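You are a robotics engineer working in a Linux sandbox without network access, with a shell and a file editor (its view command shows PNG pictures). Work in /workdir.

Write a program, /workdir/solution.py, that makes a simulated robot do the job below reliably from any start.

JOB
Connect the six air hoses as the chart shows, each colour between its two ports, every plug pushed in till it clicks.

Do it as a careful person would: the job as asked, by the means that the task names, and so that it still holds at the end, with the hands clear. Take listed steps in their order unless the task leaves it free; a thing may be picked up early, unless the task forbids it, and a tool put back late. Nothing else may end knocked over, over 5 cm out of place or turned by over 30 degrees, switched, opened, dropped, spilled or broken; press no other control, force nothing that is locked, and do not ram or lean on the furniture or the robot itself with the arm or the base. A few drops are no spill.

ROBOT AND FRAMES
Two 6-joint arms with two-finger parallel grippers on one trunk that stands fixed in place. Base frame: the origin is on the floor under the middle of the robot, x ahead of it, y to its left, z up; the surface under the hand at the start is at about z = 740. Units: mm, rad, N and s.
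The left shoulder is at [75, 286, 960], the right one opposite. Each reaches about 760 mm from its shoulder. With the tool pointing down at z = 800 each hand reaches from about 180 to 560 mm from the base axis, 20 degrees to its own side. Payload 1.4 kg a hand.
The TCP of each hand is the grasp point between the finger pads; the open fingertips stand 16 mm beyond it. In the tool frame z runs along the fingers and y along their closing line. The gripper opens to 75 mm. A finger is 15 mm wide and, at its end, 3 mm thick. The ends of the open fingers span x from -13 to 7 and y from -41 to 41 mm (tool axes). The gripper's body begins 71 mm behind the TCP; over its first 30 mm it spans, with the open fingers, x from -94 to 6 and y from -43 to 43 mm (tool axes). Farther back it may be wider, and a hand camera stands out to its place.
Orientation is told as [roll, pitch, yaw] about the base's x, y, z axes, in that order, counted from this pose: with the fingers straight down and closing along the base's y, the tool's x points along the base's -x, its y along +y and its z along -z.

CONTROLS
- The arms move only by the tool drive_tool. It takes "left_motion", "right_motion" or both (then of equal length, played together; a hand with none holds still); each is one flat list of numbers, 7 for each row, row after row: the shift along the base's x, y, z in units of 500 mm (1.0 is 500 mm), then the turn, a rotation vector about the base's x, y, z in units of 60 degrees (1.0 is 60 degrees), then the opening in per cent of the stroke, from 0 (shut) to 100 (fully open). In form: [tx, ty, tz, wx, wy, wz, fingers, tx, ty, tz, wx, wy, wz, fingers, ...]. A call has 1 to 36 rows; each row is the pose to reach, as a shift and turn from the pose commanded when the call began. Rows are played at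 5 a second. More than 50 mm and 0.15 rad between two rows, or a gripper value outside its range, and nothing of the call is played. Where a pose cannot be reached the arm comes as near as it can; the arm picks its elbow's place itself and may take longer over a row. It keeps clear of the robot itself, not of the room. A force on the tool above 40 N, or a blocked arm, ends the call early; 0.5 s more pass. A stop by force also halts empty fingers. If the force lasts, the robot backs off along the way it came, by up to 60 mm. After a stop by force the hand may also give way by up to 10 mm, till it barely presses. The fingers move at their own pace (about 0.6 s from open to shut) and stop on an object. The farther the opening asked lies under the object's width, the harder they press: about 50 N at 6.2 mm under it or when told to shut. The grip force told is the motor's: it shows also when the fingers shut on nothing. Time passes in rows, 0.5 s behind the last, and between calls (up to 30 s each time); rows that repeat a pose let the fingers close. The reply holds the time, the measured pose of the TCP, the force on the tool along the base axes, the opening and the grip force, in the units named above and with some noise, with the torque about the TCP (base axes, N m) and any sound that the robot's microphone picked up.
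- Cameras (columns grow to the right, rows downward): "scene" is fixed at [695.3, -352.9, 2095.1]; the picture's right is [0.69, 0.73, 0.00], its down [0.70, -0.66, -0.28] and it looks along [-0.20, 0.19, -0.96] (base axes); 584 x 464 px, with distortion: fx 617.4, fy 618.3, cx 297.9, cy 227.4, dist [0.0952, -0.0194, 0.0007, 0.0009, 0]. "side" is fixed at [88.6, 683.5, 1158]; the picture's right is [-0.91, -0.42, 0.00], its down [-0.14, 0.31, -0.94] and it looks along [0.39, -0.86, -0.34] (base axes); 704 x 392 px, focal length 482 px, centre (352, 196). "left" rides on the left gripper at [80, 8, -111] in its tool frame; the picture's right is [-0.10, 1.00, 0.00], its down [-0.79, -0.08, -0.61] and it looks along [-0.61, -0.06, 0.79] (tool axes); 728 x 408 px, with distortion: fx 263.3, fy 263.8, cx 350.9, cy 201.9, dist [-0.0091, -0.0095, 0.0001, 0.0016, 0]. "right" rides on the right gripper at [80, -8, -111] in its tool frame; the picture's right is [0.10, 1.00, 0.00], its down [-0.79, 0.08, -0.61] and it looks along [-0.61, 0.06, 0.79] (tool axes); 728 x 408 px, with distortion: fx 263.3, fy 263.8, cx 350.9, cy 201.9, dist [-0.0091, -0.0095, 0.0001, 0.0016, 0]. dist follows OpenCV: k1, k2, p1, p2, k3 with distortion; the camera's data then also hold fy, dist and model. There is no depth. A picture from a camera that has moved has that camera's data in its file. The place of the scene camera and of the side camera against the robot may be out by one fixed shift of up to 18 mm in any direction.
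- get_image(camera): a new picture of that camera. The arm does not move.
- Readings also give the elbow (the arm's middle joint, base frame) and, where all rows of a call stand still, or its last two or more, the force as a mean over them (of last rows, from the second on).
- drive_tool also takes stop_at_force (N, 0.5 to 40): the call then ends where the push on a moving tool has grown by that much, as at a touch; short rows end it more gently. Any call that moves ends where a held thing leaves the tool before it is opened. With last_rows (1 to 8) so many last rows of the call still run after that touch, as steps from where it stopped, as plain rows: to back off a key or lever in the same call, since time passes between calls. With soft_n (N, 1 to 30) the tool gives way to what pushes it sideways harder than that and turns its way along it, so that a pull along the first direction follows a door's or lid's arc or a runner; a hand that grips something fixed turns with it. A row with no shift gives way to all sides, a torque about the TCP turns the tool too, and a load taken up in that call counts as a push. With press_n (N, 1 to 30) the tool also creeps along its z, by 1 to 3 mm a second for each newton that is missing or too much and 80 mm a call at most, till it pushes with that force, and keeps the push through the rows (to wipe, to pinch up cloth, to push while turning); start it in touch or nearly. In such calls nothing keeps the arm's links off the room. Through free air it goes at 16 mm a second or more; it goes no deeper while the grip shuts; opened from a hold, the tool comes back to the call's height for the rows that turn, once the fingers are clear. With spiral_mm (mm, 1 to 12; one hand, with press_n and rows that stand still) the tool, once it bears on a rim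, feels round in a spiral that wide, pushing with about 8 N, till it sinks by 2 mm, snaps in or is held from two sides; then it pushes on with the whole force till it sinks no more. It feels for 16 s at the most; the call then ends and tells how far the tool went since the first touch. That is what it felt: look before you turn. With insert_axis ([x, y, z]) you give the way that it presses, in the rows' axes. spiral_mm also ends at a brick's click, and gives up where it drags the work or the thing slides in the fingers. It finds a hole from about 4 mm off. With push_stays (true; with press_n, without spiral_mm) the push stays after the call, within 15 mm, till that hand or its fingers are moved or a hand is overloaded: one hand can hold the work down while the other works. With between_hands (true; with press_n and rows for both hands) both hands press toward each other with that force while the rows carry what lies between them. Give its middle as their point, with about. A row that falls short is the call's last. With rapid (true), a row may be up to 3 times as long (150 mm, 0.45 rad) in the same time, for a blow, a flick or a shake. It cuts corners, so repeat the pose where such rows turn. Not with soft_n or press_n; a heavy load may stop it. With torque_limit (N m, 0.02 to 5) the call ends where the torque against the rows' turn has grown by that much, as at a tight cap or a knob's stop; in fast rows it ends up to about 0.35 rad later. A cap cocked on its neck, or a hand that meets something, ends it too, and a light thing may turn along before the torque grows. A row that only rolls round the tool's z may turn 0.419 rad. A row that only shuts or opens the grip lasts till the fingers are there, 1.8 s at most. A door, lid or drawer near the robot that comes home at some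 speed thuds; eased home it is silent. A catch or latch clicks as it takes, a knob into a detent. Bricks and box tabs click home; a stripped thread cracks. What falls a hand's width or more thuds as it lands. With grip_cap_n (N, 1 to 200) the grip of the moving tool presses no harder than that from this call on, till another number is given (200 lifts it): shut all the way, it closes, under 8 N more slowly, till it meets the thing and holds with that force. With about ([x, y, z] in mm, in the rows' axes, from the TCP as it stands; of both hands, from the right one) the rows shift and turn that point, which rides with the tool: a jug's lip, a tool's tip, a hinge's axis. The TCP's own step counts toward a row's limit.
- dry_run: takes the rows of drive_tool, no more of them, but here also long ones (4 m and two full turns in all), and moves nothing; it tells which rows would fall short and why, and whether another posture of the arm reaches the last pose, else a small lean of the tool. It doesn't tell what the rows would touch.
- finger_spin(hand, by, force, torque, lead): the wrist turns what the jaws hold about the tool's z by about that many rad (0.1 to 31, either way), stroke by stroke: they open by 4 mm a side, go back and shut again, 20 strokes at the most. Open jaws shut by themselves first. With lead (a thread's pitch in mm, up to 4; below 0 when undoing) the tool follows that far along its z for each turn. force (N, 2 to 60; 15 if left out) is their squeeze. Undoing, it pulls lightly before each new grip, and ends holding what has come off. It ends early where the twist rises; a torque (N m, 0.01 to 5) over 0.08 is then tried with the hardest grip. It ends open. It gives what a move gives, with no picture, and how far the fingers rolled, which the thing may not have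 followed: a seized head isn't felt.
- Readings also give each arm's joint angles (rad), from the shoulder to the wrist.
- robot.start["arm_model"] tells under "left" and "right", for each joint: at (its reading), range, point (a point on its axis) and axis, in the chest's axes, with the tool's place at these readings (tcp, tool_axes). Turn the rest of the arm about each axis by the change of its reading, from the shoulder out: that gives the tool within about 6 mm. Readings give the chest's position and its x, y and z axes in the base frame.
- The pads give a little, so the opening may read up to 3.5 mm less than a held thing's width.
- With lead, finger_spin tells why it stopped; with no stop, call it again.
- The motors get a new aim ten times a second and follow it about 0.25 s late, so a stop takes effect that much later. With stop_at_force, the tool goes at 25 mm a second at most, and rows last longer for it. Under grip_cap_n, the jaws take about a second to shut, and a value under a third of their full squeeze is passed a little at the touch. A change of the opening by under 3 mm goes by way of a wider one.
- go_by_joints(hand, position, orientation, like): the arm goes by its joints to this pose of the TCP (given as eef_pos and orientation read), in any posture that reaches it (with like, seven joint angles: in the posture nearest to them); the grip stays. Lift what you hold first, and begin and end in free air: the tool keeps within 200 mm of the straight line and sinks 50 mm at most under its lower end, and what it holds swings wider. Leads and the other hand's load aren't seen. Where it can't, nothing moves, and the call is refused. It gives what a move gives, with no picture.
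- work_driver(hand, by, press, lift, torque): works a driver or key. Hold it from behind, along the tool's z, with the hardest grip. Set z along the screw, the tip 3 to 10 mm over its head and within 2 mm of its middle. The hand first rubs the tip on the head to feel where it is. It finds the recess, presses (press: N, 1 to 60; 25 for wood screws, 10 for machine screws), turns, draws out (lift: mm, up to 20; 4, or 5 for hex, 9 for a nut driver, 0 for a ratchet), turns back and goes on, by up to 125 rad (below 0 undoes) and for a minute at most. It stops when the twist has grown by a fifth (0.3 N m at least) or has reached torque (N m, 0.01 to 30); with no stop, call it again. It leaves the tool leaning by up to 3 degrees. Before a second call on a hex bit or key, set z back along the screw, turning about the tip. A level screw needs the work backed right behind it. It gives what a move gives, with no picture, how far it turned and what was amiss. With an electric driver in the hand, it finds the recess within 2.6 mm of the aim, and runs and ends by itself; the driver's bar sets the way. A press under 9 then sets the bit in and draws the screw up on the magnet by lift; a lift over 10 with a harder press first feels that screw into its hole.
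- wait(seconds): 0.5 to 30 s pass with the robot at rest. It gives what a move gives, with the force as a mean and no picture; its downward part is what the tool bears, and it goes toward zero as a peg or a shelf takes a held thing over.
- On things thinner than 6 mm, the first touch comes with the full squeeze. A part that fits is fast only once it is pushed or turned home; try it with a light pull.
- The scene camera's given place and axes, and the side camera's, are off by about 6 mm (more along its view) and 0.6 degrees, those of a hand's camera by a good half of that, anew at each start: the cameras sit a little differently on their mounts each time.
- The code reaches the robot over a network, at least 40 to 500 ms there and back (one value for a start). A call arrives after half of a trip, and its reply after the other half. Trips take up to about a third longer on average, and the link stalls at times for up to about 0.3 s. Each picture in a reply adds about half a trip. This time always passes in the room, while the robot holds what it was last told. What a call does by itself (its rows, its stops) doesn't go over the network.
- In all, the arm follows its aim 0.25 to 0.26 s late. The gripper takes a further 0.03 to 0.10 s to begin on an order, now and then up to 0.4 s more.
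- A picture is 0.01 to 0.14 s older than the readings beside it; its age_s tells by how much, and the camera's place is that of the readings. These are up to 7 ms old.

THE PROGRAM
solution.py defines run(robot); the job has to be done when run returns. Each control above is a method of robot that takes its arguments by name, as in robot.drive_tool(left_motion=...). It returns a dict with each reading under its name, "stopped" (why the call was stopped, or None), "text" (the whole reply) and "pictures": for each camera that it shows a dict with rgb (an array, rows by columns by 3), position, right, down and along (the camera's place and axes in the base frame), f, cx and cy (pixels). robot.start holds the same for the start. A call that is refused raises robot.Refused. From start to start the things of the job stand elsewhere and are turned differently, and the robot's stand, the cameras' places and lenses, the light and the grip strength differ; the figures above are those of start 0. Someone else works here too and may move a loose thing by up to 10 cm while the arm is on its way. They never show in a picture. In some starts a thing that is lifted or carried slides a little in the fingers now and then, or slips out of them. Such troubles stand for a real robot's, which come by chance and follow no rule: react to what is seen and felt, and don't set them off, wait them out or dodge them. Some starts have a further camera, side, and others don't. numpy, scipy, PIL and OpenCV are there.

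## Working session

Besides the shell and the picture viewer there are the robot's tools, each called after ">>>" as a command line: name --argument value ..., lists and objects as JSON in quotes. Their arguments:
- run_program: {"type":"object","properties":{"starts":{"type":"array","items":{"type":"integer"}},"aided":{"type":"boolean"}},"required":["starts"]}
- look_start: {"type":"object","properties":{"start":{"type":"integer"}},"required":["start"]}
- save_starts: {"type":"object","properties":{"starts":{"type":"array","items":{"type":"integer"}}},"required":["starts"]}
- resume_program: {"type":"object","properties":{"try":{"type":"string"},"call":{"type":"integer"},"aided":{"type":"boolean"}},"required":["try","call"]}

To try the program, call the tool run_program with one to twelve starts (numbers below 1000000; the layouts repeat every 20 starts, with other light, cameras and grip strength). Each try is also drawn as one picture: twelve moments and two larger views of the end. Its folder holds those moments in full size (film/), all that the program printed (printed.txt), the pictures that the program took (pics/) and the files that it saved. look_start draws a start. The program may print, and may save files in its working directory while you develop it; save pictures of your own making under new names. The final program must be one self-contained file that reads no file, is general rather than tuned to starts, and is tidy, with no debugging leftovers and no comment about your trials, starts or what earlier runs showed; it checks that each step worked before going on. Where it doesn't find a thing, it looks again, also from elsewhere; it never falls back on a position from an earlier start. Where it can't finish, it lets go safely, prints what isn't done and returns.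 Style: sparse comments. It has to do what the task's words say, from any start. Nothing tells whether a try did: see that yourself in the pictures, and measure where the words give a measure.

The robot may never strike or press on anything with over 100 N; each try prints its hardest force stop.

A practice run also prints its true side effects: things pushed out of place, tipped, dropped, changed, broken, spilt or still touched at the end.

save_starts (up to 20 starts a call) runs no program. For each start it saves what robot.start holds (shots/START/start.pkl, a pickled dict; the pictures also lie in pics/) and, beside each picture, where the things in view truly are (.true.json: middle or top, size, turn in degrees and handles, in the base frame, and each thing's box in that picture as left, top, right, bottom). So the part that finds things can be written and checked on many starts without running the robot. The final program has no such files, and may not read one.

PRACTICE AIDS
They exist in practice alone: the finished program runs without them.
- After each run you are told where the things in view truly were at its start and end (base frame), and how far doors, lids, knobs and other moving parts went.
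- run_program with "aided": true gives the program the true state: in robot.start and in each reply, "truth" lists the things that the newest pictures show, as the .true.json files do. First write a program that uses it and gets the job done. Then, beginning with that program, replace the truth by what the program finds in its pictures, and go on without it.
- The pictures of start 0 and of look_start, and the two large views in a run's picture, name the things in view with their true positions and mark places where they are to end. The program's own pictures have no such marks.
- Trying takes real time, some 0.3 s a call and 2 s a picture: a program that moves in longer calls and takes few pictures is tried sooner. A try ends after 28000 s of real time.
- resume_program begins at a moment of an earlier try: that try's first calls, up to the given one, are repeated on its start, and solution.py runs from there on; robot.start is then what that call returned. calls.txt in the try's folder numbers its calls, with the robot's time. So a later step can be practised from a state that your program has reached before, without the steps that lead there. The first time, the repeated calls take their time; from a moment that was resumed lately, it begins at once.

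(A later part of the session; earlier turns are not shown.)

```bash
cd /workdir && cat src/d_hand.py src/e_plan.py
```

```text
RACK_GUESS = np.array([525., 0, 740])
STROKE, TRUNK_X = 75., 168.
CAMERA_BACK = np.array([[104, -35, -111], [104, 35, -111]])
STIFFNESS = np.array([240, 240, 240, 26, 15, 15]) * 1e3
SLACK = np.array([.8, .8, 1.3, .002, .004, .002])


def attitude(pitch, yaw=0., roll=0.):
    """Tool axes with the fingers leaning forward by pitch; degrees."""
    return rot(np.radians(yaw) * EZ) @ rot(np.radians(roll) * EX) @ rot(-np.radians(pitch) * EY) @ DOWN


class Arm:
    """The chain of one arm's joints, in the base frame."""

    def __init__(self, model, chest):
        self.turning = [any(axis) for axis in model['axis']]
        self.axes, self.pivots, self.rest, self.limits = (np.array(model[k], float)[self.turning]
                                                          for k in ('axis', 'point', 'at', 'range'))
        self.tcp, self.tool_axes, self.chest = np.array(model['tcp']), np.array(model['tool_axes']).T, np.array(chest)

    def chain(self, angles):
        """The tool's place and axes, and its shift and turn for a turn of each joint."""
        R, t, axes, pivots = np.eye(3), self.chest, [], []
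        for axis, pivot, step in zip(self.axes, self.pivots, rot(self.axes * (angles - self.rest)[:, None])):
            axes.append(R @ axis)
            pivots.append(R @ pivot + t)
            R = R @ step
            t = pivots[-1] - R @ pivot
        p = R @ self.tcp + t
        return p, R @ self.tool_axes, np.c_[np.cross(axes, p - pivots), axes].T

    def solve(self, angles, shift, turn):
        """Joint angles that shift and turn the tool so from the given ones, and by how much they miss."""
        p, R, J = self.chain(angles)
        goal, weight = (p + shift, turn @ R), np.r_[1, 1, 1, 200, 200, 200]
        for _ in range(40):
            miss = np.r_[goal[0] - p, turn_of(goal[1] @ R.T)] * weight
            if np.linalg.norm(miss) < .1:
                break
            A = J * weight[:, None]
            step = np.linalg.solve(A.T @ A + 200 * np.eye(6), A.T @ miss)
            angles = np.clip(angles + step * min(1, .3 / abs(step).max()), *(self.limits + [.05, -.05]).T)
            p, R, J = self.chain(angles)
        return angles, np.linalg.norm(miss)


class Hand:
    """One arm with its camera. A Kalman filter learns from each picture how far its readings are off."""

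    def __init__(self, robot, side, rack):
        self.robot, self.side, self.rack = robot, side, rack
        self.sign = 1 if side == 'left' else -1
        self.reply = robot.start
        self.arm = Arm(robot.start['arm_model'][side], robot.start['chest position'])
        self.aim = self.read()
        self.opening = STROKE
        self.snapped = self.popped = False
        view = View(robot.start['pictures'][side])
        self.told_mount = self.aim[1].T @ (view.p - self.aim[0])
        self.mount_axes = self.aim[1].T @ view.R
        self.mount = self.told_mount.copy()
        # rack origin, joint offsets, sag, camera seat (shift, turn) and the slack of the present pose
        self.error = np.zeros(24)
        self.spread = np.diag(np.r_[40, 120, 3, [.025] * 6, [.02] * 3, [3.] * 3, [.006] * 3, SLACK] ** 2)
        self.seen_from = self.aim[0]
        self.lost = True

    def read(self):
        return (np.array(self.reply[self.side + '_eef_pos'], float),
                Rotation.from_euler('xyz', self.reply[self.side + '_orientation']).as_matrix() @ DOWN)

    @property
    def angles(self):
        return np.array(self.reply[self.side + '_joint angles'], float)[self.arm.turning]

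    @property
    def width(self):
        return self.reply[self.side + '_gripper_width']

    @property
    def force(self):
        return np.array(self.reply[self.side + '_contact_force'], float)

    def slopes(self, angles):
        """How the camera's shift and turn depend on the error terms."""
        _, R, J = self.arm.chain(angles)
        J[:3] -= skew(R @ self.told_mount) @ J[3:]
        return np.c_[np.eye(6)[:, :3], J, (J * -J[2] / 300)[:, 1:4], np.kron(np.eye(2), R), np.eye(6)]

    def true_pose(self, p, R, angles):
        d = self.slopes(angles) @ self.error
        axes = rot(d[3:]) @ R
        return p + R @ self.told_mount - RACK_GUESS + d[:3] - axes @ self.mount, axes

    def pose(self):
        """Where the tool truly is, as well as that is known."""
        return self.true_pose(*self.read(), self.angles)

    def reading_for(self, p, R):
        """The reading at which the tool would truly have this pose, and by how much the arm falls short."""
        (aim_p, aim_R), angles, short = self.read(), self.angles, 0.
        for last in (False, True):
            true_p, true_R = self.true_pose(aim_p, aim_R, angles)
            aim_p, aim_R = aim_p + p - true_p, R @ true_R.T @ aim_R
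            if not last:
                angles, short = self.arm.solve(angles, p - true_p, R @ true_R.T)
        return (aim_p, aim_R), short

    def reaches(self, p, R, spare=8.):
        outward = unit((p + RACK_GUESS - self.arm.pivots[1] - self.arm.chest) * [1, 1, 0])
        (aim, axes), short = self.reading_for(p + spare * outward, R)
        camera = aim - spare * outward + CAMERA_BACK @ axes.T
        return short < 1 and ((camera[:, 0] > TRUNK_X) | (abs(camera[:, 1]) > 280)).all()

    def loosen(self, share):
        keep = np.r_[np.ones(18), np.full(6, np.sqrt(1 - share))]
        self.error *= keep
        self.spread = self.spread * np.outer(keep, keep) + np.diag(np.r_[np.zeros(18), share * SLACK ** 2])

    def look(self):
        """A picture, placed in the rack frame, with the tool's pose as tcp and axes."""
        view = View(self.robot.get_image(camera=self.side)['pictures'][self.side])
        here = self.read()[0]
        self.loosen(min(1, .15 + np.linalg.norm(here - self.seen_from) / 100))
        self.seen_from = here
        J = self.slopes(self.angles)
        d, doubt = J @ self.error, J @ self.spread @ J.T
        p0, R0 = view.p, view.R = view.p - RACK_GUESS + d[:3], rot(d[3:]) @ view.R
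        rough = np.sqrt(doubt[3:, 3:].trace()) > .012
        known = self.rack.locate(view, doubt, 190 if self.lost else 25 if rough else 4)
        if known is None and not self.lost and not rough:
            known = self.rack.locate(view, doubt, 25)
        if known is not None:
            gain = self.spread @ J.T @ np.linalg.inv(doubt)
            self.error += gain @ np.r_[view.p - p0, turn_of(view.R @ R0.T)]
            self.spread -= gain @ (doubt - np.linalg.inv(np.linalg.inv(doubt) + known)) @ gain.T
            self.lost = False
        view.placed = known is not None
        view.axes = view.R @ self.mount_axes.T
        view.tcp = view.p - view.axes @ self.mount
        view.width = self.width
        return paint_colours(view)

    def drive(self, aims, opening=None, step=40., hold=0, **options):
        """Plays rows through the aims, which are poses in the readings' terms; False if it was stopped."""
        if opening is not None:
            self.opening = opening
        path, (p0, R0) = [], self.aim
        for p, R in aims:
            turn = turn_of(R @ R0.T)
            count = max(1, int(np.ceil(max(np.linalg.norm(p - p0) / step, np.linalg.norm(turn) / .13))))
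            path += [(p0 + (p - p0) * k / count, rot(turn * k / count) @ R0) for k in range(1, count + 1)]
            p0, R0 = p, R
        path += path[-1:] * hold
        for first in range(0, len(path), 36):
            rows = [np.r_[(p - self.aim[0]) / 500, turn_of(R @ self.aim[1].T) * 3 / np.pi, self.opening / STROKE * 100]
                    for p, R in path[first:first + 36]]
            self.reply = self.robot.drive_tool(**{self.side + '_motion': np.ravel(rows).tolist()}, **options)
            self.aim = path[first + len(rows) - 1]
            heard = ' '.join(line for line in self.reply['text'].splitlines() if line.startswith('heard'))
            self.snapped |= 'snap' in heard or 'click' in heard
            self.popped |= 'pop' in heard
            if self.reply['stopped']:
                self.aim = self.read()
                return False
        return True

    def lag(self):
        p, R = self.read()
        return np.r_[self.aim[0] - p, turn_of(self.aim[1] @ R.T)]

    def go(self, *poses, **options):
        return self.drive([self.reading_for(p, R)[0] for p, R in poses], **options)

    def fly(self, *poses, **options):
        """Goes through free air, where a large lag can only mean that the aim was lost track of."""
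        for _ in range(3):
            arrived = self.go(*poses, **options)
            if arrived and np.linalg.norm(self.lag() * [1, 1, 1, 200, 200, 200]) < 10:
                return True
            self.aim, poses = self.read(), poses[-1:]
        return False

    def steered(self, p, R):
        """The aim that brings the tool to a near pose if it goes on trailing as it does now."""
        true_p, true_R = self.pose()
        return self.aim[0] + p - true_p, R @ true_R.T @ self.aim[1]

    def steer(self, p, R, step=6., **options):
        return self.drive([self.steered(p, R)], step=step, **options)

    def shift(self, by, **options):
        return self.drive([(self.aim[0] + by, self.aim[1])], **options)

    def grip(self, opening):
        return self.drive([self.aim], opening=opening, hold=1)

    def loaded(self, aim, force, at):
        """The aim that keeps the soft arm at the given one while a point of the tool pushes with force."""
        _, R, J = self.arm.chain(self.angles)
        give = J @ (J.T @ np.r_[force, np.cross(R @ at, force)] / STIFFNESS)
        return aim[0] + give[:3], rot(give[3:]) @ aim[1]

    def gauge_fingers(self, views):
        """Finds the camera's seat on the hand from where the fingertips show."""
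        tips = [(view, side, uv) for view in views for side, uv in finger_tips(view, self.mount)]
        if len(tips) < 3 or np.ptp([side * view.width / 2 for view, side, _ in tips]) < 50:
            return False

        def misses(mount):
            return np.ravel([view.pixels(((FINGER_TIP + [0, view.width / 2, 0]) * [1, side, 1] - mount) @ self.mount_axes) - uv
                             for view, side, uv in tips])

        fit = least_squares(lambda m: np.r_[misses(m), (m - self.told_mount) / 15], self.mount, loss='soft_l1', f_scale=.4)
        if np.sort(abs(misses(fit.x)))[max(5, len(tips) * 3 // 2 - 1)] > 1.:
            return False
        self.mount = fit.x
        return True


PITCH, RISE = 28., 15.7
CORNER = np.array([6., 0, 15.5])
BLADE_Z, BLADE_FRONT, BLADE_THICK = [-56, -48, -15, 16], [-94, -58, -32, -9], [25, 23, 8.5, 3]


def mesh(*axes):
    return np.stack(np.meshgrid(*axes, indexing='ij'), -1)


def blade_points(opening):
    """Points in the tool frame that fill the open fingers and the gap between them."""
    points = []
    for z in (14.5, 10, 5, 0, -6, -12, -18, -25, -32, -39):
        for x in np.arange(6, np.interp(z, BLADE_Z, BLADE_FRONT) - 1, -5):
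            points += [(x, side * y, z) for side in (1, -1)
                       for y in np.arange(opening / 2 + np.interp(z, BLADE_Z, BLADE_THICK) - .5, 1, -2.5)]
    return np.array(points)


def hull_points(opening):
    """Points on the outside of the fingers, the gripper's body and its camera (tool frame)."""
    z = np.linspace(16, -56, 19)
    half = opening / 2 + np.interp(z, BLADE_Z, BLADE_THICK)
    points = [np.c_[np.interp(z, BLADE_Z, BLADE_FRONT), side * half * share, z] for side in (1, -1) for share in (1, .5)]
    points += [np.c_[np.full(19, 7), side * half, z] for side in (1, -1)]
    points += [mesh(np.linspace(-94, 6, 6), np.linspace(-45, 45, 7), [-71]), mesh([60, 82, 104], [-30, 0, 30], [-88])]
    return np.vstack([part.reshape(-1, 3) for part in points])


BLADES = {opening: blade_points(opening) for opening in (18, 21, 24)}
HULLS = {opening: hull_points(opening) for opening in (0, 18, 21, 24)}


def intrusion(points, filled):
    """How deep the points come into the table, the rack or the plugs in its ports."""
    x, y, z = np.moveaxis(points, -1, 0)
    top = np.where(abs(y) < 115, 99, np.where(abs(abs(y) - 300) < 25, 120, 0))
    depth = [-z - 1, np.minimum.reduce([x + 8, 332 - abs(y), 8 - z]), np.minimum.reduce([x + 3, 328 - abs(y), 77 - z]),
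             np.minimum(x - 6, top - z)]
    stub = np.interp(x, [-66, -43, -37], [0, 2, 8])
    depth += [np.minimum(stub, RADIUS + 1.5 - np.hypot(y - PORTS[port], z - HOLE_Z)) for port in filled]
    return np.maximum(np.max(depth, (0, -1)), 0)


class Scene:
    """Pictures of one moment, and the loose plugs in them with their hoses."""

    def __init__(self, views, filled, colours=COLOURS):
        self.views, self.filled, self.traces, self.ways = views, set(filled), {}, {}
        self.seated = {port: seated(port) for port in filled}
        found = [plug for plug in find_plugs(views, colours)
                 if plug.score > .42 and self.is_loose(plug) and self.traced(plug)[12][1][0] < 9]
        self.plugs = [plug for plug in found if plug.score > .6 or not any(
            self.lies_on(plug, other) and (other.score > plug.score or not self.lies_on(other, plug)) for other in found)]

    def lies_on(self, plug, other):
        """Whether what looks like a plug is only a piece of the other plug or of its hose."""
        way = self.way(other)[:24]
        along = abs(np.cos(way[:, 3] - plug.pose[3])) > .85
        return plug.colour == other.colour and (along & (np.linalg.norm(way[:, :3] - plug.p, axis=1) < 8)).any()

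    def is_loose(self, plug):
        return all(np.linalg.norm(plug.p - other.p) > 13 for other in self.seated.values())

    def traced(self, plug):
        if plug not in self.traces:
            self.traces[plug] = trace(self.views, plug, 1.1 * HOSE)
        return self.traces[plug]

    def way(self, plug):
        """Places (x, y, z, yaw) along the plug's hose, from the plug on."""
        if plug not in self.ways:
            self.ways[plug] = course(self.traced(plug)[:int(.95 * HOSE / STEP)])
        return self.ways[plug]

    def is_left(self, plug):
        """Whether the plug is the left one of its hose, laid as a plain U that opens to the rack."""
        yaws = self.way(plug)[:int(.8 * HOSE / STEP), 3]
        return yaws[-1] > yaws[0]

    def link(self, plug, other):
        """The doubt that both plugs are on one hose, traced from either end, and its way from the first."""
        (cost, step, index), back = link_cost(self.traced(plug), other), link_cost(self.traced(other), plug)
        way = (course(self.traced(plug)[:step + 1], index) if cost < back[0] else
               course(self.traced(other)[:back[1] + 1], back[2])[::-1] + [0, 0, 0, np.pi])
        return min(cost, back[0]) + max(0, .55 - min(plug.score, other.score)), way

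    def mate(self, port, before):
        """The loose end of the hose in this port and how doubtful it is; plugs that lie as before are less likely."""
        plug = self.seated[port]
        loose = [other for other in self.plugs if other.colour == plug.colour]
        ends = loose + [other for other in self.seated.values() if other.colour == plug.colour and other is not plug]
        doubts = np.array([self.link(other, plug)[0] for other in loose] + [np.inf])
        if len(ends) == 3 and loose:
            rest = np.array([min(self.link(*(end for end in ends if end is not other))[0], .8) for other in loose])
            doubts[:-1] += rest - rest.min()
        doubts[:-1] += [.12 * any(np.linalg.norm(other.p - old.p) < 3.5 for old in before) for other in loose]
        if doubts.min() > .4:
            end = course(self.traced(plug)[:int(HOSE / STEP) + 1])[-1]
            guess = np.r_[end[:2] + TAIL * heading(end[3])[:2], max(end[2], RADIUS), end[3], 0]
            loose.append(fit_plug(self.views, plug.colour, guess, [9, 9, 4, .3, .15]))
            if self.is_loose(loose[-1]) and all(np.linalg.norm(loose[-1].p - other.p) > 8 for other in loose[:-1]):
                doubts[-1] = self.link(loose[-1], plug)[0] + .1
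        if np.isinf(doubts.min()):
            return np.inf, None
        other = loose[doubts.argmin()]
        if doubts.min() < .6 or other not in self.plugs:
            self.ways[other] = self.link(other, plug)[1]
        return doubts.min(), other

    def clutter(self, points, plug, length=150.):
        """For each point, how surely a hose or plug is there, apart from this plug and a length of its hose."""
        shape, points = points.shape[:-1], points.reshape(-1, 3)
        own = np.vstack([plug.at(np.array([NOSE, BODY])), self.way(plug)[:int(length / STEP), :3]])
        seen, least = np.zeros((len(COLOURS), len(points))), np.ones((len(COLOURS), len(points)))
        for view in self.views:
            scale = view.K[0, 0] / max((plug.p - view.p) @ view.R[:, 2], 100)
            line = np.round(np.clip(view.project(own), -1e4, 1e4)).astype(np.int32)
            mask = np.zeros(view.free.shape, np.uint8)
            cv2.polylines(mask, [line], False, 1, int(scale * 7 + 2))
            cv2.polylines(mask, [line[1:3]], False, 1, int(scale * 15 + 2))
            uv = view.project(points)
            sight = view.sample(uv, view.free) * view.inside(uv)
            clear = sight * (1 - view.sample(uv, mask.astype(np.float32)))
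            ground_x = view.p[0] + (points[:, 0] - view.p[0]) * view.p[2] / np.maximum(view.p[2] - points[:, 2], 1)
            for k, colour in enumerate(COLOURS):
                value = view.sample(uv, view.maps[colour])
                valid = clear if colour in (plug.colour, 'black') else sight
                least[k] = np.minimum(least[k], np.maximum(value, 1 - valid))
                seen[k] = np.maximum(seen[k], value * valid * ((ground_x < -9) | (colour == 'red')))
        return np.clip(np.minimum(seen, least).max(0) * 2 - .6, 0, 1).reshape(shape)

    def cover(self, plug, part, along, aside):
        """A map round the part of what lies or hangs higher than it."""
        column = mesh(along, aside, np.arange(RADIUS + 7, 58 - min(part.p[2], 30), 4))
        return self.clutter(part.p + column @ rot(-part.pose[3] * EZ), plug).max(2)

    def way_out(self, plug, grasp):
        """The level shift that draws the gripped part out from under other hoses and off the rack."""
        part, along, aside = grasp.part, np.arange(-87, 49, 3.), np.arange(-60, 61, 3.)
        cover = cv2.blur(self.cover(plug, part, along, aside), (9, 19))[9:-9, 4:-4].ravel()
        shifts = mesh(along - 18, aside, [0])[9:-9, 4:-4].reshape(-1, 3)
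        costs = 45 * cover + np.linalg.norm(shifts + (18 if part.score else 45) * EX, axis=1) / 14
        shifts = shifts @ rot(-part.pose[3] * EZ)
        x = grasp.p[0] + shifts[:, 0]
        costs += (x + 75).clip(0) / 2 + (-210 - x).clip(0) / 10 + (-shifts @ grasp.entry).clip(0) / 150
        return shifts[costs.argmin()]

    def entries(self, plug, part, port):
        """Places beside a part where shut fingers can come down, as level offsets, and their costs."""
        along, aside = np.arange(-57, 49, 3.), np.arange(-45, 46, 3.)
        cover = self.cover(plug, part, along, aside)
        cover = .6 * cv2.blur(cover, (5, 7)) + .4 * cv2.blur(cover, (7, 9))
        offsets = mesh(along + 3, aside, [0])[4:-4:2, 3:-3:2].reshape(-1, 3)
        costs = 22 * cover[4:-4:2, 3:-3:2].ravel() + np.linalg.norm(offsets, axis=1) / 14 + offsets[:, 0].clip(0) / 40
        offsets = offsets @ rot(-part.pose[3] * EZ)
        return offsets, costs + (offsets[:, 1] * np.sign(part.p[1] - PORTS[port])).clip(0) / 40

    def rated(self, plug, port, grasps):
        """The grasps with the best entry and the cost of each, cheapest first."""
        points = [grasp.p + BLADES[grasp.opening] @ grasp.R.T for grasp in grasps]
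        cells, index = np.unique(np.round(np.vstack(points) / 1.5), axis=0, return_inverse=True)
        met = np.split(self.clutter(cells * 1.5, plug)[index.ravel()], np.cumsum([len(p) for p in points]))
        entries = {part: self.entries(plug, part, port) for part in {grasp.part for grasp in grasps}}
        for grasp, hits, places in zip(grasps, met, points):
            firmness = np.interp(places[:, 2] - grasp.part.p[2], [8, 20], [1, .03]) + .12 * (places[:, 0] > -50)
            grasp.met = (hits * firmness).sum()
            grasp.hit = intrusion(grasp.p + HULLS[grasp.opening] @ grasp.R.T, self.filled)
            offsets, costs = entries[grasp.part]
            best = np.argsort(costs)[:30]
            hulls = grasp.p + RISE * EZ + offsets[best, None] + HULLS[0] @ grasp.R.T
            costs = costs[best] + 4 * intrusion(hulls, self.filled)
            grasp.entry = offsets[best[costs.argmin()]]
            grasp.way_in = costs.min()  # dbg
            grasp.cost += grasp.met + 4 * grasp.hit + costs.min()
        return sorted(grasps, key=lambda grasp: grasp.cost)

    def plug_grasps(self, plug, port):
        """Grasps with which the plug can be pushed home."""
        return self.rated(plug, port, [
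            Grasp(plug, along, pitch, roll, opening, aside, .3 * (along < -10) + .6 * (pitch > PITCH) + abs(roll) / 12 + extra)
            for along in (-10, -13) for pitch in (PITCH, 34) for roll in (0, -14, 14)
            for opening, aside, extra in ((24, 0, 0), (18, 0, .4), (21, 3, .8), (21, -3, .8))])

    def holds(self, plug, port):
        """Grasps on the plug or on its hose with which it can be laid elsewhere."""
        way = self.way(plug)
        parts = [(plug, along, max(0, .5 - plug.score) * 30) for along in (-10, -2)]
        for k in range(4, min(24, len(way) - 2), 2):
            chord = way[k - 2] - way[k + 2]
            part = Plug(plug.colour, [*way[k, :3], np.arctan2(chord[1], chord[0]), 0], 0.)
            parts.append((part, -7, 1 + k / 6 + 4 * abs(np.sin(chord[3])) + max(0, part.p[2] - 22) / 2))
        return self.rated(plug, port, [Grasp(part, along, pitch, 0, 21, 0, cost + (pitch > 12) * .5, turned)
                                       for part, along, cost in parts for pitch in (12, PITCH) for turned in (False, True)])

    def spots(self, plug, port):
        """Poses for laying the plug down in the clear before its port, best first."""
        low, high = np.sort([PORTS[port], plug.p[1]]) + [-100, 100]
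        corner = np.array([-250, low - 60])
        cover = self.clutter(mesh(np.arange(-250, 0, 4), np.arange(low - 60, high + 60, 4), np.arange(3, 56, 4)), plug, 250)
        cover = np.maximum(cover[..., :5].max(2), .5 * cover.max(2))
        spots = mesh(np.arange(-170, -74, 12), np.arange(low, high, 12), [RADIUS],
                     np.radians(np.arange(-120, 121, 20)), [0]).reshape(-1, 5)
        room = mesh(np.arange(-48, 33, 4), np.arange(-18, 19, 4), [0]).reshape(-1, 3)
        places = spots[:, None, :2] + (room @ rot(-spots[:, 3:4] * EZ))[..., :2]
        covered = ndimage.map_coordinates(cover, np.moveaxis((places - corner) / 4, 2, 0), order=1).mean(1)
        costs = (40 * covered + 2.5 * abs(spots[:, 3]) + np.hypot(spots[:, 0] + 105, spots[:, 1] - PORTS[port]) / 45
                 + np.linalg.norm(spots[:, :2] - plug.p[:2], axis=1) / 160)
        return spots[np.argsort(costs)]


class Grasp:
    """The tool's pose on a plug or a piece of hose: where along it the fingertips come, and how the tool leans."""

    def __init__(self, part, along, pitch, roll, opening, aside, cost, turned=False):
        self.along, self.pitch, self.roll, self.opening, self.aside = along, pitch, roll, opening, aside
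        self.cost, self.turned = cost, turned
        self.entry = self.exit = np.zeros(3)
        self.put_on(part)

    def put_on(self, part):
        self.part = part
        frame = rot(part.pose[3] * EZ) @ rot(-part.pose[4] * EY) @ rot(np.pi * self.turned * EZ)
        self.R = frame @ attitude(self.pitch, 0, self.roll)
        corner = part.p + frame @ rot(np.radians(self.roll) * EX) @ [self.along, self.aside, -6.2]
        lowest = corner[2] - abs(self.R[2, 1]) * (self.opening / 2 + 1.5)
        self.p = corner - self.R @ CORNER - self.R[:, 2] * max(0, .3 - lowest)

    def laying(self, plug, spot):
        """The tool's pose that brings the plug, held so, to the spot."""
        turn = rot((spot[3] - plug.pose[3]) * EZ)
        place = spot[:2] + (turn @ (self.part.p - plug.p))[:2]
        part = Plug(plug.colour, [*place, RADIUS + 1.5, self.part.pose[3] + spot[3] - plug.pose[3], 0])
        laid = Grasp(part, self.along, self.pitch, 0, self.opening, 0, 0, self.turned)
        return laid.p, laid.R
```

```bash
cd /workdir && cat src/f_job.py dbg.py; cat fl.py rl.sh sv.py cv_.py
```

```text
HELD, NOSE_BIAS = 12.4, np.array([.6, 0, -1.1])
ORDER = (0, 1, 2, 5, 3, 4)


def twin_of(line):
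    return next((other for other in CHART if other[0] == line[0] and other != line), None)


class Job:
    def __init__(self, robot):
        self.rack = Rack()
        self.hands = [Hand(robot, side, self.rack) for side in ('left', 'right')]
        self.hand = None
        self.places = {line: (PORTS[line[1]] + PORTS[line[2]]) / 2 for line in CHART}
        self.troubles = {line: 0 for line in CHART}
        self.moves = {line: 0 for line in CHART}
        self.before = {colour: [] for colour in COLOURS}
        self.missed = []

    def park(self, hand):
        p, R = hand.read()
        aims = [(p + [-30, 0, 890 - p[2]], R)] if p[2] < 880 else []
        hand.drive(aims + [(np.array([330, 350. * hand.sign, 1000]), attitude(0))], step=48)

    def use(self, hand):
        if self.hand not in (None, hand):
            self.park(self.hand)
        self.hand = hand
        return hand

    def by_side(self, y):
        """The hands, the nearer to this place first; the working hand is favoured."""
        y = y - self.hands[0].error[1]
        return sorted(self.hands, key=lambda hand: -hand.sign * y - 45 * (hand is self.hand))

    def prepare(self, hand):
        """Finds the rack with this hand's camera, and the fingertips in its picture."""
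        self.use(hand)
        for x, y, z, pitch in ((380, 120, 900, 18), (350, 40, 910, 20), (380, 200, 900, 18), (400, 80, 930, 10)):
            hand.drive([(np.array([x, y * hand.sign, z], float), attitude(pitch))], opening=0)
            if hand.look().placed:
                break
        else:
            return False
        views = []
        for x, y, z in ((-150, 330, 150), (-110, 400, 140), (-190, 250, 160), (-170, 150, 170), (-140, 380, 190)):
            hand.fly((np.array([x, y * hand.sign, z], float), attitude(0)), opening=STROKE)
            views.append(hand.look())
            hand.grip(35)
            views.append(hand.look())
            if hand.gauge_fingers(views):
                break
        print(' fingers', len(views), hand.mount, hand.told_mount)  # dbg
        return True

    def survey(self, y, x=-180.):
        """Pictures from four sides of a place; ports that they show bare count as free again."""
        TAG[0] = 'survey'  # dbg
        y = np.clip(y, -290, 290)
        hand = self.use(self.by_side(y)[0])
        side = 1 if hand.pose()[0][1] > y else -1
        views = []
        for ahead, aside, z in ((50, 85, 160), (-48, 60, 175), (-48, -85, 175), (50, -60, 160)):
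            hand.fly((np.array([x + ahead, y + aside * side, z]), attitude(0)), opening=0, step=48)
            views.append(hand.look())
        for line in CHART:
            for port in self.rack.filled & set(line[1:]):
                if (self.rack.bareness(views, port) or 0) > .43:
                    print('R bare', port)  # dbg
                    self.rack.filled.remove(port)
                    self.places[line] = PORTS[port]
        return [view for view in views if view.placed] or views

    def inspect(self):
        """Looks at all ports; after a pop that left none bare, the plug that stands out most is done again."""
        filled, popped = set(self.rack.filled), any(hand.popped for hand in self.hands)
        views = [view for y in (190, -190) for view in self.survey(y)]
        if popped and filled and filled == self.rack.filled:
            fits = {port: fit_plug([view for view in views if abs(view.p[1] - PORTS[port]) < 230], seated(port).colour,
                                   seated(port).pose, [4, .7, .7, .04, .03]) for port in filled}
            port = min(fits, key=lambda port: fits[port].p[0])
            print(' depths', {port: fit.p[0].round(1) for port, fit in fits.items()})  # dbg
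            if fits[port].p[0] < -19:
                print('R stands out', port)  # dbg
                self.rack.filled.remove(port)
        for hand in self.hands:
            hand.popped = False

    def locate_hoses(self, views):
        plugs = Scene(views, []).plugs
        for colour in COLOURS:
            lines = [line for line in CHART if line[0] == colour]
            ys = sorted([plug.p[1] for plug in plugs if plug.colour == colour][:2 * len(lines)], reverse=True)
            if len(ys) >= 2 * len(lines) - 1:
                self.places[lines[-1]], self.places[lines[0]] = np.mean(ys[-2:]), np.mean(ys[:2])
        print(' places', list(self.places.values()))  # dbg

    def ports(self, line, filled):
        return sorted((port for port in line[1:] if (port in self.rack.filled) == filled), key=PORTS.get) if line else []

    def options(self, scene, line):
        """The loose plugs in the scene that may go to a port of this line, each with its port."""
        free, twin = self.ports(line, False), twin_of(line)
        loose, twin_free = [plug for plug in scene.plugs if plug.colour == line[0]], self.ports(twin, False)
        print(' loose', [np.r_[plug.pose, plug.score] for plug in loose])  # dbg
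        if len(free) == 1:
            doubt, plug = scene.mate(self.ports(line, True)[0], self.before[line[0]] if twin_free else [])
            print(' mate', doubt, plug and plug.pose, plug and plug.score)  # dbg
            if doubt < (.6 if twin_free else .8) + .025 * self.troubles[line]:
                return [(plug, free[0])]
            return [(plug, free[0]) for plug in loose[:1] if not twin_free]
        if len(twin_free) == 1:
            doubt, taken = scene.mate(self.ports(twin, True)[0], [])
            loose = [plug for plug in loose if plug is not taken and (
                doubt < .6 or any(scene.link(plug, other)[0] < .4 for other in loose if other is not plug))]
        elif twin_free:
            loose = [plug for plug in loose
                     if abs(plug.p[1] - self.places[line]) < abs(plug.p[1] - self.places[twin]) + 30]
        return [(plug, free[int(scene.is_left(plug))]) for plug in loose if free]

    def seek(self, line):
        """Looks where the hose was last, then from elsewhere; gives the scene and the options in it."""
        y = self.places[line]
        for y, x in ((y, -180), (y + 45, -160), (y - 45, -200), (240, -180), (0, -180), (-240, -180)):
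            scene = Scene(self.survey(y, x), self.rack.filled, [line[0]])
            options = self.options(scene, line)
            if options:
                return scene, options
        return None, []

    def hand_for(self, grasp, port, connect):
        """A hand that reaches the grasp and, if it is to connect, the port."""
        for hand in self.by_side((grasp.p[1] + 2 * PORTS[port]) / 3):
            if hand.reaches(grasp.p, grasp.R) and (
                    not connect or hand.reaches(np.array([-24., PORTS[port], 55]), attitude(grasp.pitch), spare=14)):
                return hand

    def cheapest(self, grasps, port, connect, extra):
        """The best of the grasps that a hand reaches, as cost, grasp and hand."""
        costs = [grasp.cost + extra + 6 * sum(np.linalg.norm(grasp.p - place) < 12 for place in self.missed) for grasp in grasps]
        for k in np.argsort(costs):
            hand = self.hand_for(grasps[k], port, connect)
            if hand:
                g = grasps[k]; print(' plan', port, connect, hand.side, 'part', g.part.pose, 'score %.2f cost %.1f met %.1f hit %.1f in %.1f' % (g.part.score, costs[k], g.met, g.hit, g.way_in), g.along, g.pitch, g.roll, g.opening, g.aside, g.turned, 'entry', g.entry)  # dbg
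                return costs[k], grasps[k], hand
        return np.inf, None, None

    def aim_again(self, hand, grasp, spread):
        """Looks, and moves the grasp to where its plug now shows; False if it doesn't show."""
        view, part = hand.look(), grasp.part
        if not part.score:
            return True
        plug = fit_plug([view], part.colour, part.pose, [spread, spread, .8, .04 * spread, .03], .8)
        print(' refit', plug.pose, '%.2f' % plug.score)  # dbg
        if plug.score > .42:
            grasp.put_on(plug)
        return plug.score > .3

    def pick(self, hand, grasp):
        """Comes down shut, slides over the part so that hanging hoses go aside, opens and grips."""
        TAG[0] = 'pick'  # dbg
        above = grasp.p + grasp.entry
        hand.fly((above + [-10, 0, 100], grasp.R), (above + 57 * EZ, grasp.R), opening=0)
        if not self.aim_again(hand, grasp, 2):
            return False
        if not hand.steer(grasp.p + grasp.entry + RISE * EZ, grasp.R, step=12):
            return False
        if grasp.entry.any() and not hand.steer(grasp.p + RISE * EZ, grasp.R):
            return False
        hand.grip(grasp.opening)
        self.aim_again(hand, grasp, 2.5 if grasp.entry.any() else 1.2)
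        if np.linalg.norm((hand.pose()[0] - grasp.p)[:2]) > 2.5:
            hand.steer(grasp.p + RISE * EZ, grasp.R)
        if not hand.steer(grasp.p, grasp.R):
            return False
        short = hand.pose()[0] - grasp.p
        print(' short', short)  # dbg
        if short[2] > 1:
            hand.shift(-min(short[2], 3) * EZ)
        hand.grip(0 if grasp.part.score else 2)
        hand.look()  # dbg
        print(' width', hand.width)  # dbg
        return abs(hand.width - HELD) < 1 if grasp.part.score else 3.2 < hand.width < 8

    def lifted(self, hand, grasp):
        """The way out from under other hoses and up."""
        p, R = hand.pose()
        p = p + grasp.exit + 4 * EZ
        return [(p, R), (np.r_[p[:2], 85], R)]

    def insert(self, hand, grasp, port):
        """Carries the held plug to the port and pushes it in till it snaps."""
        TAG[0] = 'insert ' + port  # dbg
        p, R = hand.pose()
        nose = R.T @ (grasp.part.at(NOSE) - p) * [1, 0, 1] + NOSE_BIAS
        print(' nose', nose)  # dbg
        R, hole = attitude(grasp.pitch), np.array([0, PORTS[port], HOLE_Z])

        def at(x, y=0., z=0.):
            return hole + [x, y, z] - R @ nose, R

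        def nose_at():
            p, axes = hand.pose()
            return p + axes @ nose - hole

        def pressing(aim, depth, force):
            return hand.loaded((aim[0] + depth * EX, aim[1]), force * EX, nose)

        if not hand.go(*self.lifted(hand, grasp), at(-35, 0, 28), at(-24), at(-15), step=25):
            return False
        hand.snapped = False
        for y, z in ((0, 0), (0, 2.2), (0, -2.2), (2.2, 0), (-2.2, 0)):
            hand.look()
            if abs(hand.width - HELD) > 1.2 or np.linalg.norm(nose_at()[1:]) > 12:
                return False
            hand.steer(*at(-8, y, z), step=4)
            hand.steer(*at(-3, y, z), step=3)
            hand.look()
            print(' nose at', nose_at())  # dbg
            if np.linalg.norm(nose_at()[1:] - [y, z]) > 4:
                return False
            aim = hand.steered(*at(0, y, z))
            hand.drive([pressing(aim, 2, 1), pressing(aim, 8, 10)], step=4)
            entered = nose_at()[0] > 6
            print(' entered', nose_at())  # dbg
            for force in (23, 28, 33) * int(entered):
                if hand.snapped or nose_at()[0] > 22 or not hand.drive([pressing(aim, 12, force)], step=5):
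                    break
                print(' pushed', nose_at(), force, hand.snapped)  # dbg
            if hand.snapped:
                hand.drive([pressing(aim, 12, 0)], step=15)
                return True
            hand.go(at(0, y, z), at(-20, y, z), at(-14), step=12)
            if entered:
                break
        return False

    def lay_down(self, hand, scene, plug, grasp, port, line):
        """Lays the plug, held by the grasp, at a clear spot before its port, as far as its hose lets it go."""
        TAG[0] = 'lay'  # dbg
        way = self.lifted(hand, grasp)
        p, R = way[0][0] * [1, 1, 0] + 22 * EZ, way[0][1]
        anchors = [seated(name).at(-TAIL) for name in self.ports(line, True)]
        leash = HOSE - 60 - np.linalg.norm(grasp.part.p - plug.p)
        for spot in scene.spots(plug, port)[::3]:
            pose = grasp.laying(plug, spot)
            if (abs(turn_of(pose[1] @ R.T)[2]) < 2.4 and all(np.linalg.norm(pose[0] - anchor) < leash for anchor in anchors)
                    and not intrusion(pose[0] + HULLS[24] @ pose[1].T, self.rack.filled) and hand.reaches(*pose)):
                p, R = pose
                print(' spot', spot)  # dbg
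                break
        if hand.go(*way, (np.r_[p[:2], 85], R), (p + 12 * EZ, R), step=25, stop_at_force=14):
            hand.steer(p, R)
        else:
            self.lower(hand)

    def lower(self, hand):
        p, R = hand.pose()
        hand.go((np.r_[min(p[0], -80), p[1:]], R), (np.r_[min(p[0], -80), p[1], min(p[2], 30)], R), stop_at_force=10)

    def let_go(self, hand, opening):
        """Opens, draws back, and shuts on the air to make sure that nothing came along."""
        for opening in (opening, 55, STROKE):
            hand.grip(opening)
            p, R = hand.pose()
            hand.go((p - 45 * R[:, 2], R), (np.r_[min(p[0] - 40, -90), p[1], 140], R), step=30)
            hand.grip(0)
            if hand.width < 1.5:
                return
            print('R still held', hand.width)  # dbg
            self.lower(hand)
        hand.grip(STROKE)

    def plan(self, scene, options, line):
        """The cheapest next step, as cost, grasp, hand, plug, port and whether it connects or only moves the plug."""
        crowded = len(self.ports(twin_of(line), False)) == 2 and abs(self.places[line] - self.places[twin_of(line)]) < 220
        plans = []
        for connect in (True, False):
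            for plug, port in options:
                bias = abs(plug.p[1] - PORTS[port]) / 60 - 4 * plug.score - 4 * (crowded and port == line[2])
                grasps, extra = ((scene.plug_grasps(plug, port), max(0, .45 - plug.score) * 60) if connect else
                                 (scene.holds(plug, port), 6 + 3 * self.moves[line]))
                plans.append((bias, *self.cheapest(grasps, port, connect, extra), plug, port, connect))
            if min(plan[1] for plan in plans) < 7:
                break
        return min(plans, key=lambda plan: plan[0] + plan[1])[1:]

    def advance(self, line):
        """Tries to connect one more plug of the line's hose, or to lay it clear for that."""
        scene, options = self.seek(line)
        if not options:
            print('R unseen', line)  # dbg
            return False
        cost, grasp, hand, plug, port, connect = self.plan(scene, options, line)
        if not hand or cost > 6 and not self.ports(line, True) and not self.troubles[line]:
            print('R later', line, 'cost %.1f' % cost)  # dbg
            return False
        self.before[line[0]] = scene.plugs
        grasp.exit = scene.way_out(plug, grasp)
        print(' exit', grasp.exit)  # dbg
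        place, on_plug, opening = grasp.p, grasp.part is plug, 23
        held = self.pick(self.use(hand), grasp)
        if held and connect and self.insert(hand, grasp, port):
            self.rack.filled.add(port)
            self.places[line] = (3 * PORTS[port] + sum(PORTS[name] for name in line[1:])) / 5
        else:
            self.missed.append(place)
            if held and hand.width > 3.2:
                if connect:
                    grasp.exit = -35 * EX
                self.lay_down(hand, scene, grasp.part if on_plug else plug, grasp, port, line)
                self.places[line] = (hand.pose()[0][1] + self.places[line]) / 2
                self.moves[line] += not connect
                opening = 42
        self.let_go(hand, opening)
        print('R', port, hand.side[0], 'cost %.1f' % cost, 'connect' if connect else 'move', '' if held else 'MISSED', 'in' if port in self.rack.filled else 'FAILED' if connect else '', 't=%.0f' % hand.reply['clock'], 'POP' * hand.popped)  # dbg
        return port in self.rack.filled

    def work(self):
        for hand in self.hands[::-1]:
            self.park(hand)
        views = []
        for hand in self.hands[::-1]:
            if not self.prepare(hand):
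                return
            views += self.survey(170 * hand.sign)
        self.locate_hoses(views)
        inspected = False
        for _ in range(60):
            lines = [CHART[k] for k in ORDER if self.ports(CHART[k], False) and self.troubles[CHART[k]] < 9]
            if not lines and inspected:
                break
            inspected = not lines or any(hand.popped for hand in self.hands)
            if inspected:
                self.inspect()
                continue
            line = min(lines, key=lambda line: self.troubles[line] - 4.5 * len(self.ports(line, True)))
            self.troubles[line] += not self.advance(line)


def run(robot):
    job = Job(robot)
    job.work()
    job.park(job.hand)
    for colour, *ports in CHART:
        for port in ports:
            if port not in job.rack.filled:
                print('Not done: no %s plug is in port %s.' % (colour, port))


import pickle, time
LOG = []; DR = []
_out = open('debug.txt', 'w')
_print = print
def print(*a):
    _print(*a, file=_out, flush=True)
    if not str(a[0]).startswith((' ', 'R')): _print(*a)
np.set_printoptions(precision=2, suppress=True, linewidth=200)
def rpy(R): return np.degrees(Rotation.from_matrix(R @ DOWN).as_euler('xyz'))
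_look, _drive = Hand.look, Hand.drive
def look(self, *a, **k):
    t = time.process_time()
    v = _look(self, *a, **k)
    LOG.append(dict(n=len(LOG), side=self.side, rgb=cv2.imencode('.png', v.rgb.astype(np.uint8))[1], view={k: x for k, x in v.__dict__.items() if k not in ('rgb', 'maps', 'free')}, mount=self.mount.copy(),
                    reply={k: x for k, x in self.reply.items() if k not in ('pictures', 'arm_model')}, filled=set(self.rack.filled), error=self.error.copy(), tag=TAG[0], truth=TRUTH[0]))
    print('  look', len(LOG) - 1, 'call', CALLS[0], self.side, 'marks', None if v.marks is None else len(v.marks[0]), 'tcp', v.tcp, rpy(v.axes), 'slack', self.error[18:21], self.error[21:] * 57.3, 'cpu %.1f' % (time.process_time() - t))
    return v
def drive(self, aims, *a, **k):
    ok = _drive(self, aims, *a, **k)
    r = self.reply; p, R = self.pose()
    DR.append(dict(call=CALLS[0], side=self.side, tag=TAG[0], aim=self.aim, read=self.read(), pose=(p, R), lag=self.lag(), J=self.arm.chain(self.angles)[2], F=self.force, T=r[self.side + '_torque'], q=r[self.side + '_joint angles'], text=r['text'], w=self.width))
    extra = [l for l in r['text'].split('\n') if not l.startswith(('left_', 'right_', 'chest', 'clock', 'left joints', 'right joints', 'stop'))]
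    print('  drive call', CALLS[0], 't=%.1f' % r['clock'], self.side, 'at', p, rpy(R), 'lag', self.lag()[:3], self.lag()[3:] * 57.3, 'F', self.force, 'w', self.width, r[self.side + '_finger_force'], k or '', (r['stopped'] or '')[:90], extra or '')
    return ok
Hand.look, Hand.drive = look, drive
TAG = ['']; CALLS = [0]; TRUTH = [None]
class Spy:
    def __init__(s, r): s._r = r
    def __getattr__(s, n):
        f = getattr(s._r, n)
        if n not in ('drive_tool', 'get_image', 'wait', 'dry_run', 'go_by_joints'): return f
        def g(**k):
            out = f(**k); CALLS[0] += 1
            if out.get('truth'): TRUTH[0] = out['truth']
            if out.get('clock', 0) > 1300: raise SystemError('dev time cap')
            return out
        return g
_run = run
def run(robot):
    try:
        _run(Spy(robot))
    finally:
        pickle.dump(LOG, open('log.pkl', 'wb')); pickle.dump(DR, open('drives.pkl', 'wb'))
import sys,re
# print the log of one attempt: run, end time of the attempt
run=sys.argv[1]; L=open(f'runs/{run}/debug.txt').read().split('\n')
for t in sys.argv[2].split(','):
    e=[i for i,l in enumerate(L) if l.startswith('R ') and 't=%s '%t in l+' '][0]
    s=max([i for i in range(e) if L[i].startswith('R ')]+[0])
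    full=len(sys.argv)>3
    for l in L[s+1:e+1]:
        if full or not l.startswith('  '): print(l[:230])
        elif 'stopped' in l or 'heard' in l or 'left the' in l: print('   ',l[2:30],l[l.index(' w '):][:200])
    print('   looks',[int(m[1]) for l in L[s+1:e] for m in [re.match(r'  look (\d+)',l)] if m])
for d in runs/$1_start*; do echo -n "${d#runs/}: "; grep "^R " $d/debug.txt 2>/dev/null | awk '{ if ($2=="later"||$2=="unseen") printf "[%s %s %s] ", $2, $4, ($2=="later"?$NF:""); else if ($2=="bare"||$2=="still"||$2=="stands") printf "[%s %s] ", $2, $NF; else { t=$0; sub(/.*t=/,"",t); printf "%s%s:%s%s%s%s ", ($6=="move"?"mv-":""), $2, $5, (index($0,"MISSED")?"?":index($0,"FAILED")?"!":""), (index($0,"POP")?"POP":""), (index($0,"FAILED")||$6=="move"?"@" t+0:"") } }'; echo; done
from dev import *
run=sys.argv[1]; V=load(run)
sel=sys.argv[2]
if sel=='s': idx=[i for i,v in enumerate(V) if v.log['tag']=='survey' and V[i-1].log['tag']!='survey']+[len(V)-3,len(V)-2]
else: idx=[int(a) for a in sel.split(',')]
idx=idx[int(sys.argv[3]):int(sys.argv[4])] if len(sys.argv)>4 else idx
ims=[]
for i in idx:
    v=V[i]; im=up(v); im=np.clip(im*165/np.percentile(im,85),0,255).astype(np.uint8)[70:, 104:624].copy()
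    cv2.putText(im,'%d t=%.0f %s'%(i,v.log['reply']['clock'],v.log['tag']),(4,14),0,.5,(0,255,0),1); ims.append(im)
save('a',tile(ims,3))
from dev import *
# close views round the fingers: run, indices
ims=[]
for arg in sys.argv[1:]:
    run,sel=arg.split(':'); V=load(run)
    for i in [int(a) for a in sel.split(',')]:
        v=V[i]; u=v.project(v.tcp+v.axes@[0,0,22]); im=cv2.getRectSubPix(v.rgb,(156,140),(float(u[0]),float(u[1])))
        im=cv2.resize(im[::-1,::-1],None,fx=2,fy=2,interpolation=cv2.INTER_CUBIC)
        im=np.clip(255*(np.clip(im,0,255)/np.percentile(v.rgb,90)*.8)**.75,0,255).astype(np.uint8)
        cv2.putText(im,'%s %d t=%.0f %s w%.1f'%(run[9:],i,v.log['reply']['clock'],v.log['tag'],v.width),(4,14),0,.45,(0,255,0),1); ims.append(im)
save('a',tile(ims,5))
```

```bash
cd /workdir && bash rl.sh 009; cat dev.py; python sv.py 009_start23 s 9 24
```

```text
009_start20: AIR:0.0 P:0.0 OUT:5.8 mv-A:9.8@193 A:5.8 [later 'B', 10.0] FEED:0.6 V:0.0 OPEN:0.0 C:0.0 [later 'D', 9.9] IN:3.8 B:6.9 D:0.6 SHUT:3.8 
009_start21: AIR:0.0 P:0.6 A:5.8 mv-OUT:6.9@227 OUT:0.0 [later 'B', 6.4] [later 'V', 6.7] C:2.5 OPEN:6.5?@421 OPEN:11.8?@461 mv-OPEN:17.6@514 OPEN:0.0 D:0.0 SHUT:4.0?@655 mv-SHUT:11.2@723 SHUT:0.0 IN:0.0 B:0.0 FEED:6.4 V:18.3!@1022 V:0.0 
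009_start22: AIR:0.3 mv-P:11.9@116 P:1.9 A:0.0 mv-OUT:8.5@248 mv-OUT:11.7@285 OUT:2.1 B:1.0 IN:0.7 FEED:0.0 V:0.0 C:0.0 mv-OPEN:9.1@635 OPEN:8.3 SHUT:0.0 D:5.0?@764 mv-D:9.1@805 [bare V] D:4.2 V:0.0POP 
009_start23: AIR:0.0!@130 OUT:0.0 A:1.5 B:0.0 IN:0.0 FEED:0.0 V:2.7 C:0.0 OPEN:2.6 [later 'D', 7.3] AIR:0.0 P:5.7 D:6.4 SHUT:2.9!@760 SHUT:1.2?@789 SHUT:1.0!@826 mv-SHUT:21.9@871 mv-SHUT:13.9@919 mv-SHUT:27.3@963 SHUT:19.1?@996 mv-SHUT:24.0@1047 
009_start24: AIR:0.0!@94 
009_start25: AIR:0.0 P:0.0 [later 'A', 7.7] IN:0.0 B:0.4 FEED:0.0 V:0.0 C:0.0 
009_start30: AIR:0.0 P:4.9!@170 P:2.3 OUT:0.1 A:1.9 B:0.0 IN:0.1 FEED:0.0 V:2.7 C:0.0 OPEN:4.1 [later 'D', 20.7] mv-D:9.9@766 D:0.0 mv-SHUT:13.1@874 mv-SHUT:16.0@920 SHUT:6.2 
009_start32: AIR:0.0 P:3.6 [later 'A', 7.8] B:0.0 mv-IN:10.2@197 IN:-0.0 FEED:0.0 V:0.1 C:0.3 
009_start33: AIR:0.0 P:0.6 OUT:0.0 A:1.5 B:0.0 IN:0.8 FEED:0.0 V:3.6 C:0.2 OPEN:5.4 D:3.2?@577 D:7.4?@615 mv-SHUT:9.6@669 D:-0.0 SHUT:10.5?@755 mv-SHUT:16.6@807 SHUT:6.7 
009_start35: AIR:0.0?@72 OUT:0.0 A:0.1 B:0.0 IN:-0.0 FEED:0.0 V:0.7 OPEN:0.2 C:0.5 [later 'D', 8.5] P:0.2 AIR:0.0 D:7.3 SHUT:0.1 
009_start36: AIR:0.0 P:1.6 OUT:0.0 mv-A:8.8@188 A:10.1?@221 A:9.5!@312 A:1.8 IN:1.5 B:8.7 FEED:0.0 V:0.6 C:0.0 OPEN:0.8 SHUT:0.8 D:9.8 
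009_start37: AIR:0.0!@84 OUT:0.0 A:0.0 IN:1.4 B:0.0 FEED:0.0 V:0.6 C:0.1 OPEN:9.0?@378 OPEN:3.1 D:2.1 SHUT:3.3?@505 mv-SHUT:9.6@547 mv-SHUT:16.0@596 mv-SHUT:28.6@642 mv-SHUT:26.4POP@697 [bare FEED] mv-FEED:14.2@771 FEED:0.0 mv-SHUT:26.0@862 AIR:0.1 P:5.5 SHUT:40.5?@996 SHUT:28.0?@1017 mv-SHUT:34.4@1074 
import glob, pickle, time, json, sys
for f in sorted(glob.glob('/workdir/src/*.py')): exec(compile(open(f).read(), f, 'exec'))
np.set_printoptions(precision=2,suppress=True,linewidth=180)
def save(name, im, k=1):
    im=np.clip(im,0,255).astype(np.uint8)
    if k!=1: im=cv2.resize(im,None,fx=k,fy=k,interpolation=cv2.INTER_CUBIC if k>1 else cv2.INTER_AREA)
    cv2.imwrite('/workdir/v/'+name+'.png', im[:,:,::-1] if im.ndim==3 else im)
def tile(ims,n):
    h=max(i.shape[0] for i in ims); w=max(i.shape[1] for i in ims)
    ims=[np.pad(i,((0,h-i.shape[0]),(0,w-i.shape[1]),(0,0))) for i in ims]
    while len(ims)%n: ims.append(np.zeros_like(ims[0]))
    return np.vstack([np.hstack(ims[i:i+n]) for i in range(0,len(ims),n)])
class Lazy(View):
    def __getattr__(s,k):
        if k!='rgb': raise AttributeError(k)
        s.rgb=cv2.imdecode(s.log['rgb'],1).astype(np.float32); return s.rgb
def load(run):
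    L=pickle.load(open(f'/workdir/runs/{run}/log.pkl','rb')); out=[]
    for l in L:
        v=Lazy.__new__(Lazy); v.__dict__.update(l['view']); v.log=l; out.append(v)
    return out
def up(v): return np.ascontiguousarray(v.rgb[::-1,::-1])
def draw(v,plugs,k=2):
    im=cv2.resize(np.clip(v.rgb,0,255).astype(np.uint8),None,fx=k,fy=k,interpolation=cv2.INTER_CUBIC)
    T=[]
    for p in plugs:
        u=(v.project(p.at(np.array([-TAIL,0,NOSE])))+.5)*k-.5; u=[tuple(int(round(a)) for a in b) for b in u]
        cv2.line(im,u[0],u[2],(0,255,0),1); cv2.circle(im,u[2],2,(255,0,255),-1); T.append((u[1],'%.2f'%p.score))
    im=np.ascontiguousarray(im[::-1,::-1])
    for u,t in T: cv2.putText(im,t,(im.shape[1]-u[0]+8,im.shape[0]-u[1]),0,.45,(255,255,255))
    return im
def truth_plugs(T):
    out=[]
    for t in (T['things'] if isinstance(T,dict) else T):
        if 'plug' in t['name']:
            yaw=np.radians(t['yaw']+90); tl=np.radians(t['tilt']); a=np.array([np.cos(yaw)*np.sin(tl),np.sin(yaw)*np.sin(tl),np.cos(tl)])
            out.append((t['name'].split()[0],np.array(t['centre']),a))
    return out
def origin_of(V):
    "rack origin in the base frame from seated plugs"
    P=np.array([c for v in V[-8:] for n,c,a in truth_plugs(v.log['truth']) if abs(c[2]-785)<1.1 and abs(a[0])>.99])
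    best=max((sum(min(abs(c[1]-y0-p) for p in PORTS.values())<1.6 for c in P),y0) for y0 in [c[1]-p for c in P for p in PORTS.values() if abs(c[1]-p)<115])
    d=[c[1]-min(PORTS.values(),key=lambda p:abs(c[1]-best[1]-p)) for c in P]
    return np.array([np.median(P[:,0])+11.3,np.median(d),740])
def held_truth(v,org):
    T=v.log['truth']
    if not T: return None
    c=[(np.linalg.norm(c-org-v.tcp),n,c-org,a) for n,c,a in truth_plugs(T)]
    if not c: return None
    d,n,c,a=min(c,key=lambda x:x[0])
    if d>25: return None
    if a@v.axes[:,0]>0: a=-a
    mid=c-3.3*a
    return n,v.axes.T@(mid-v.tcp),v.axes.T@a
```

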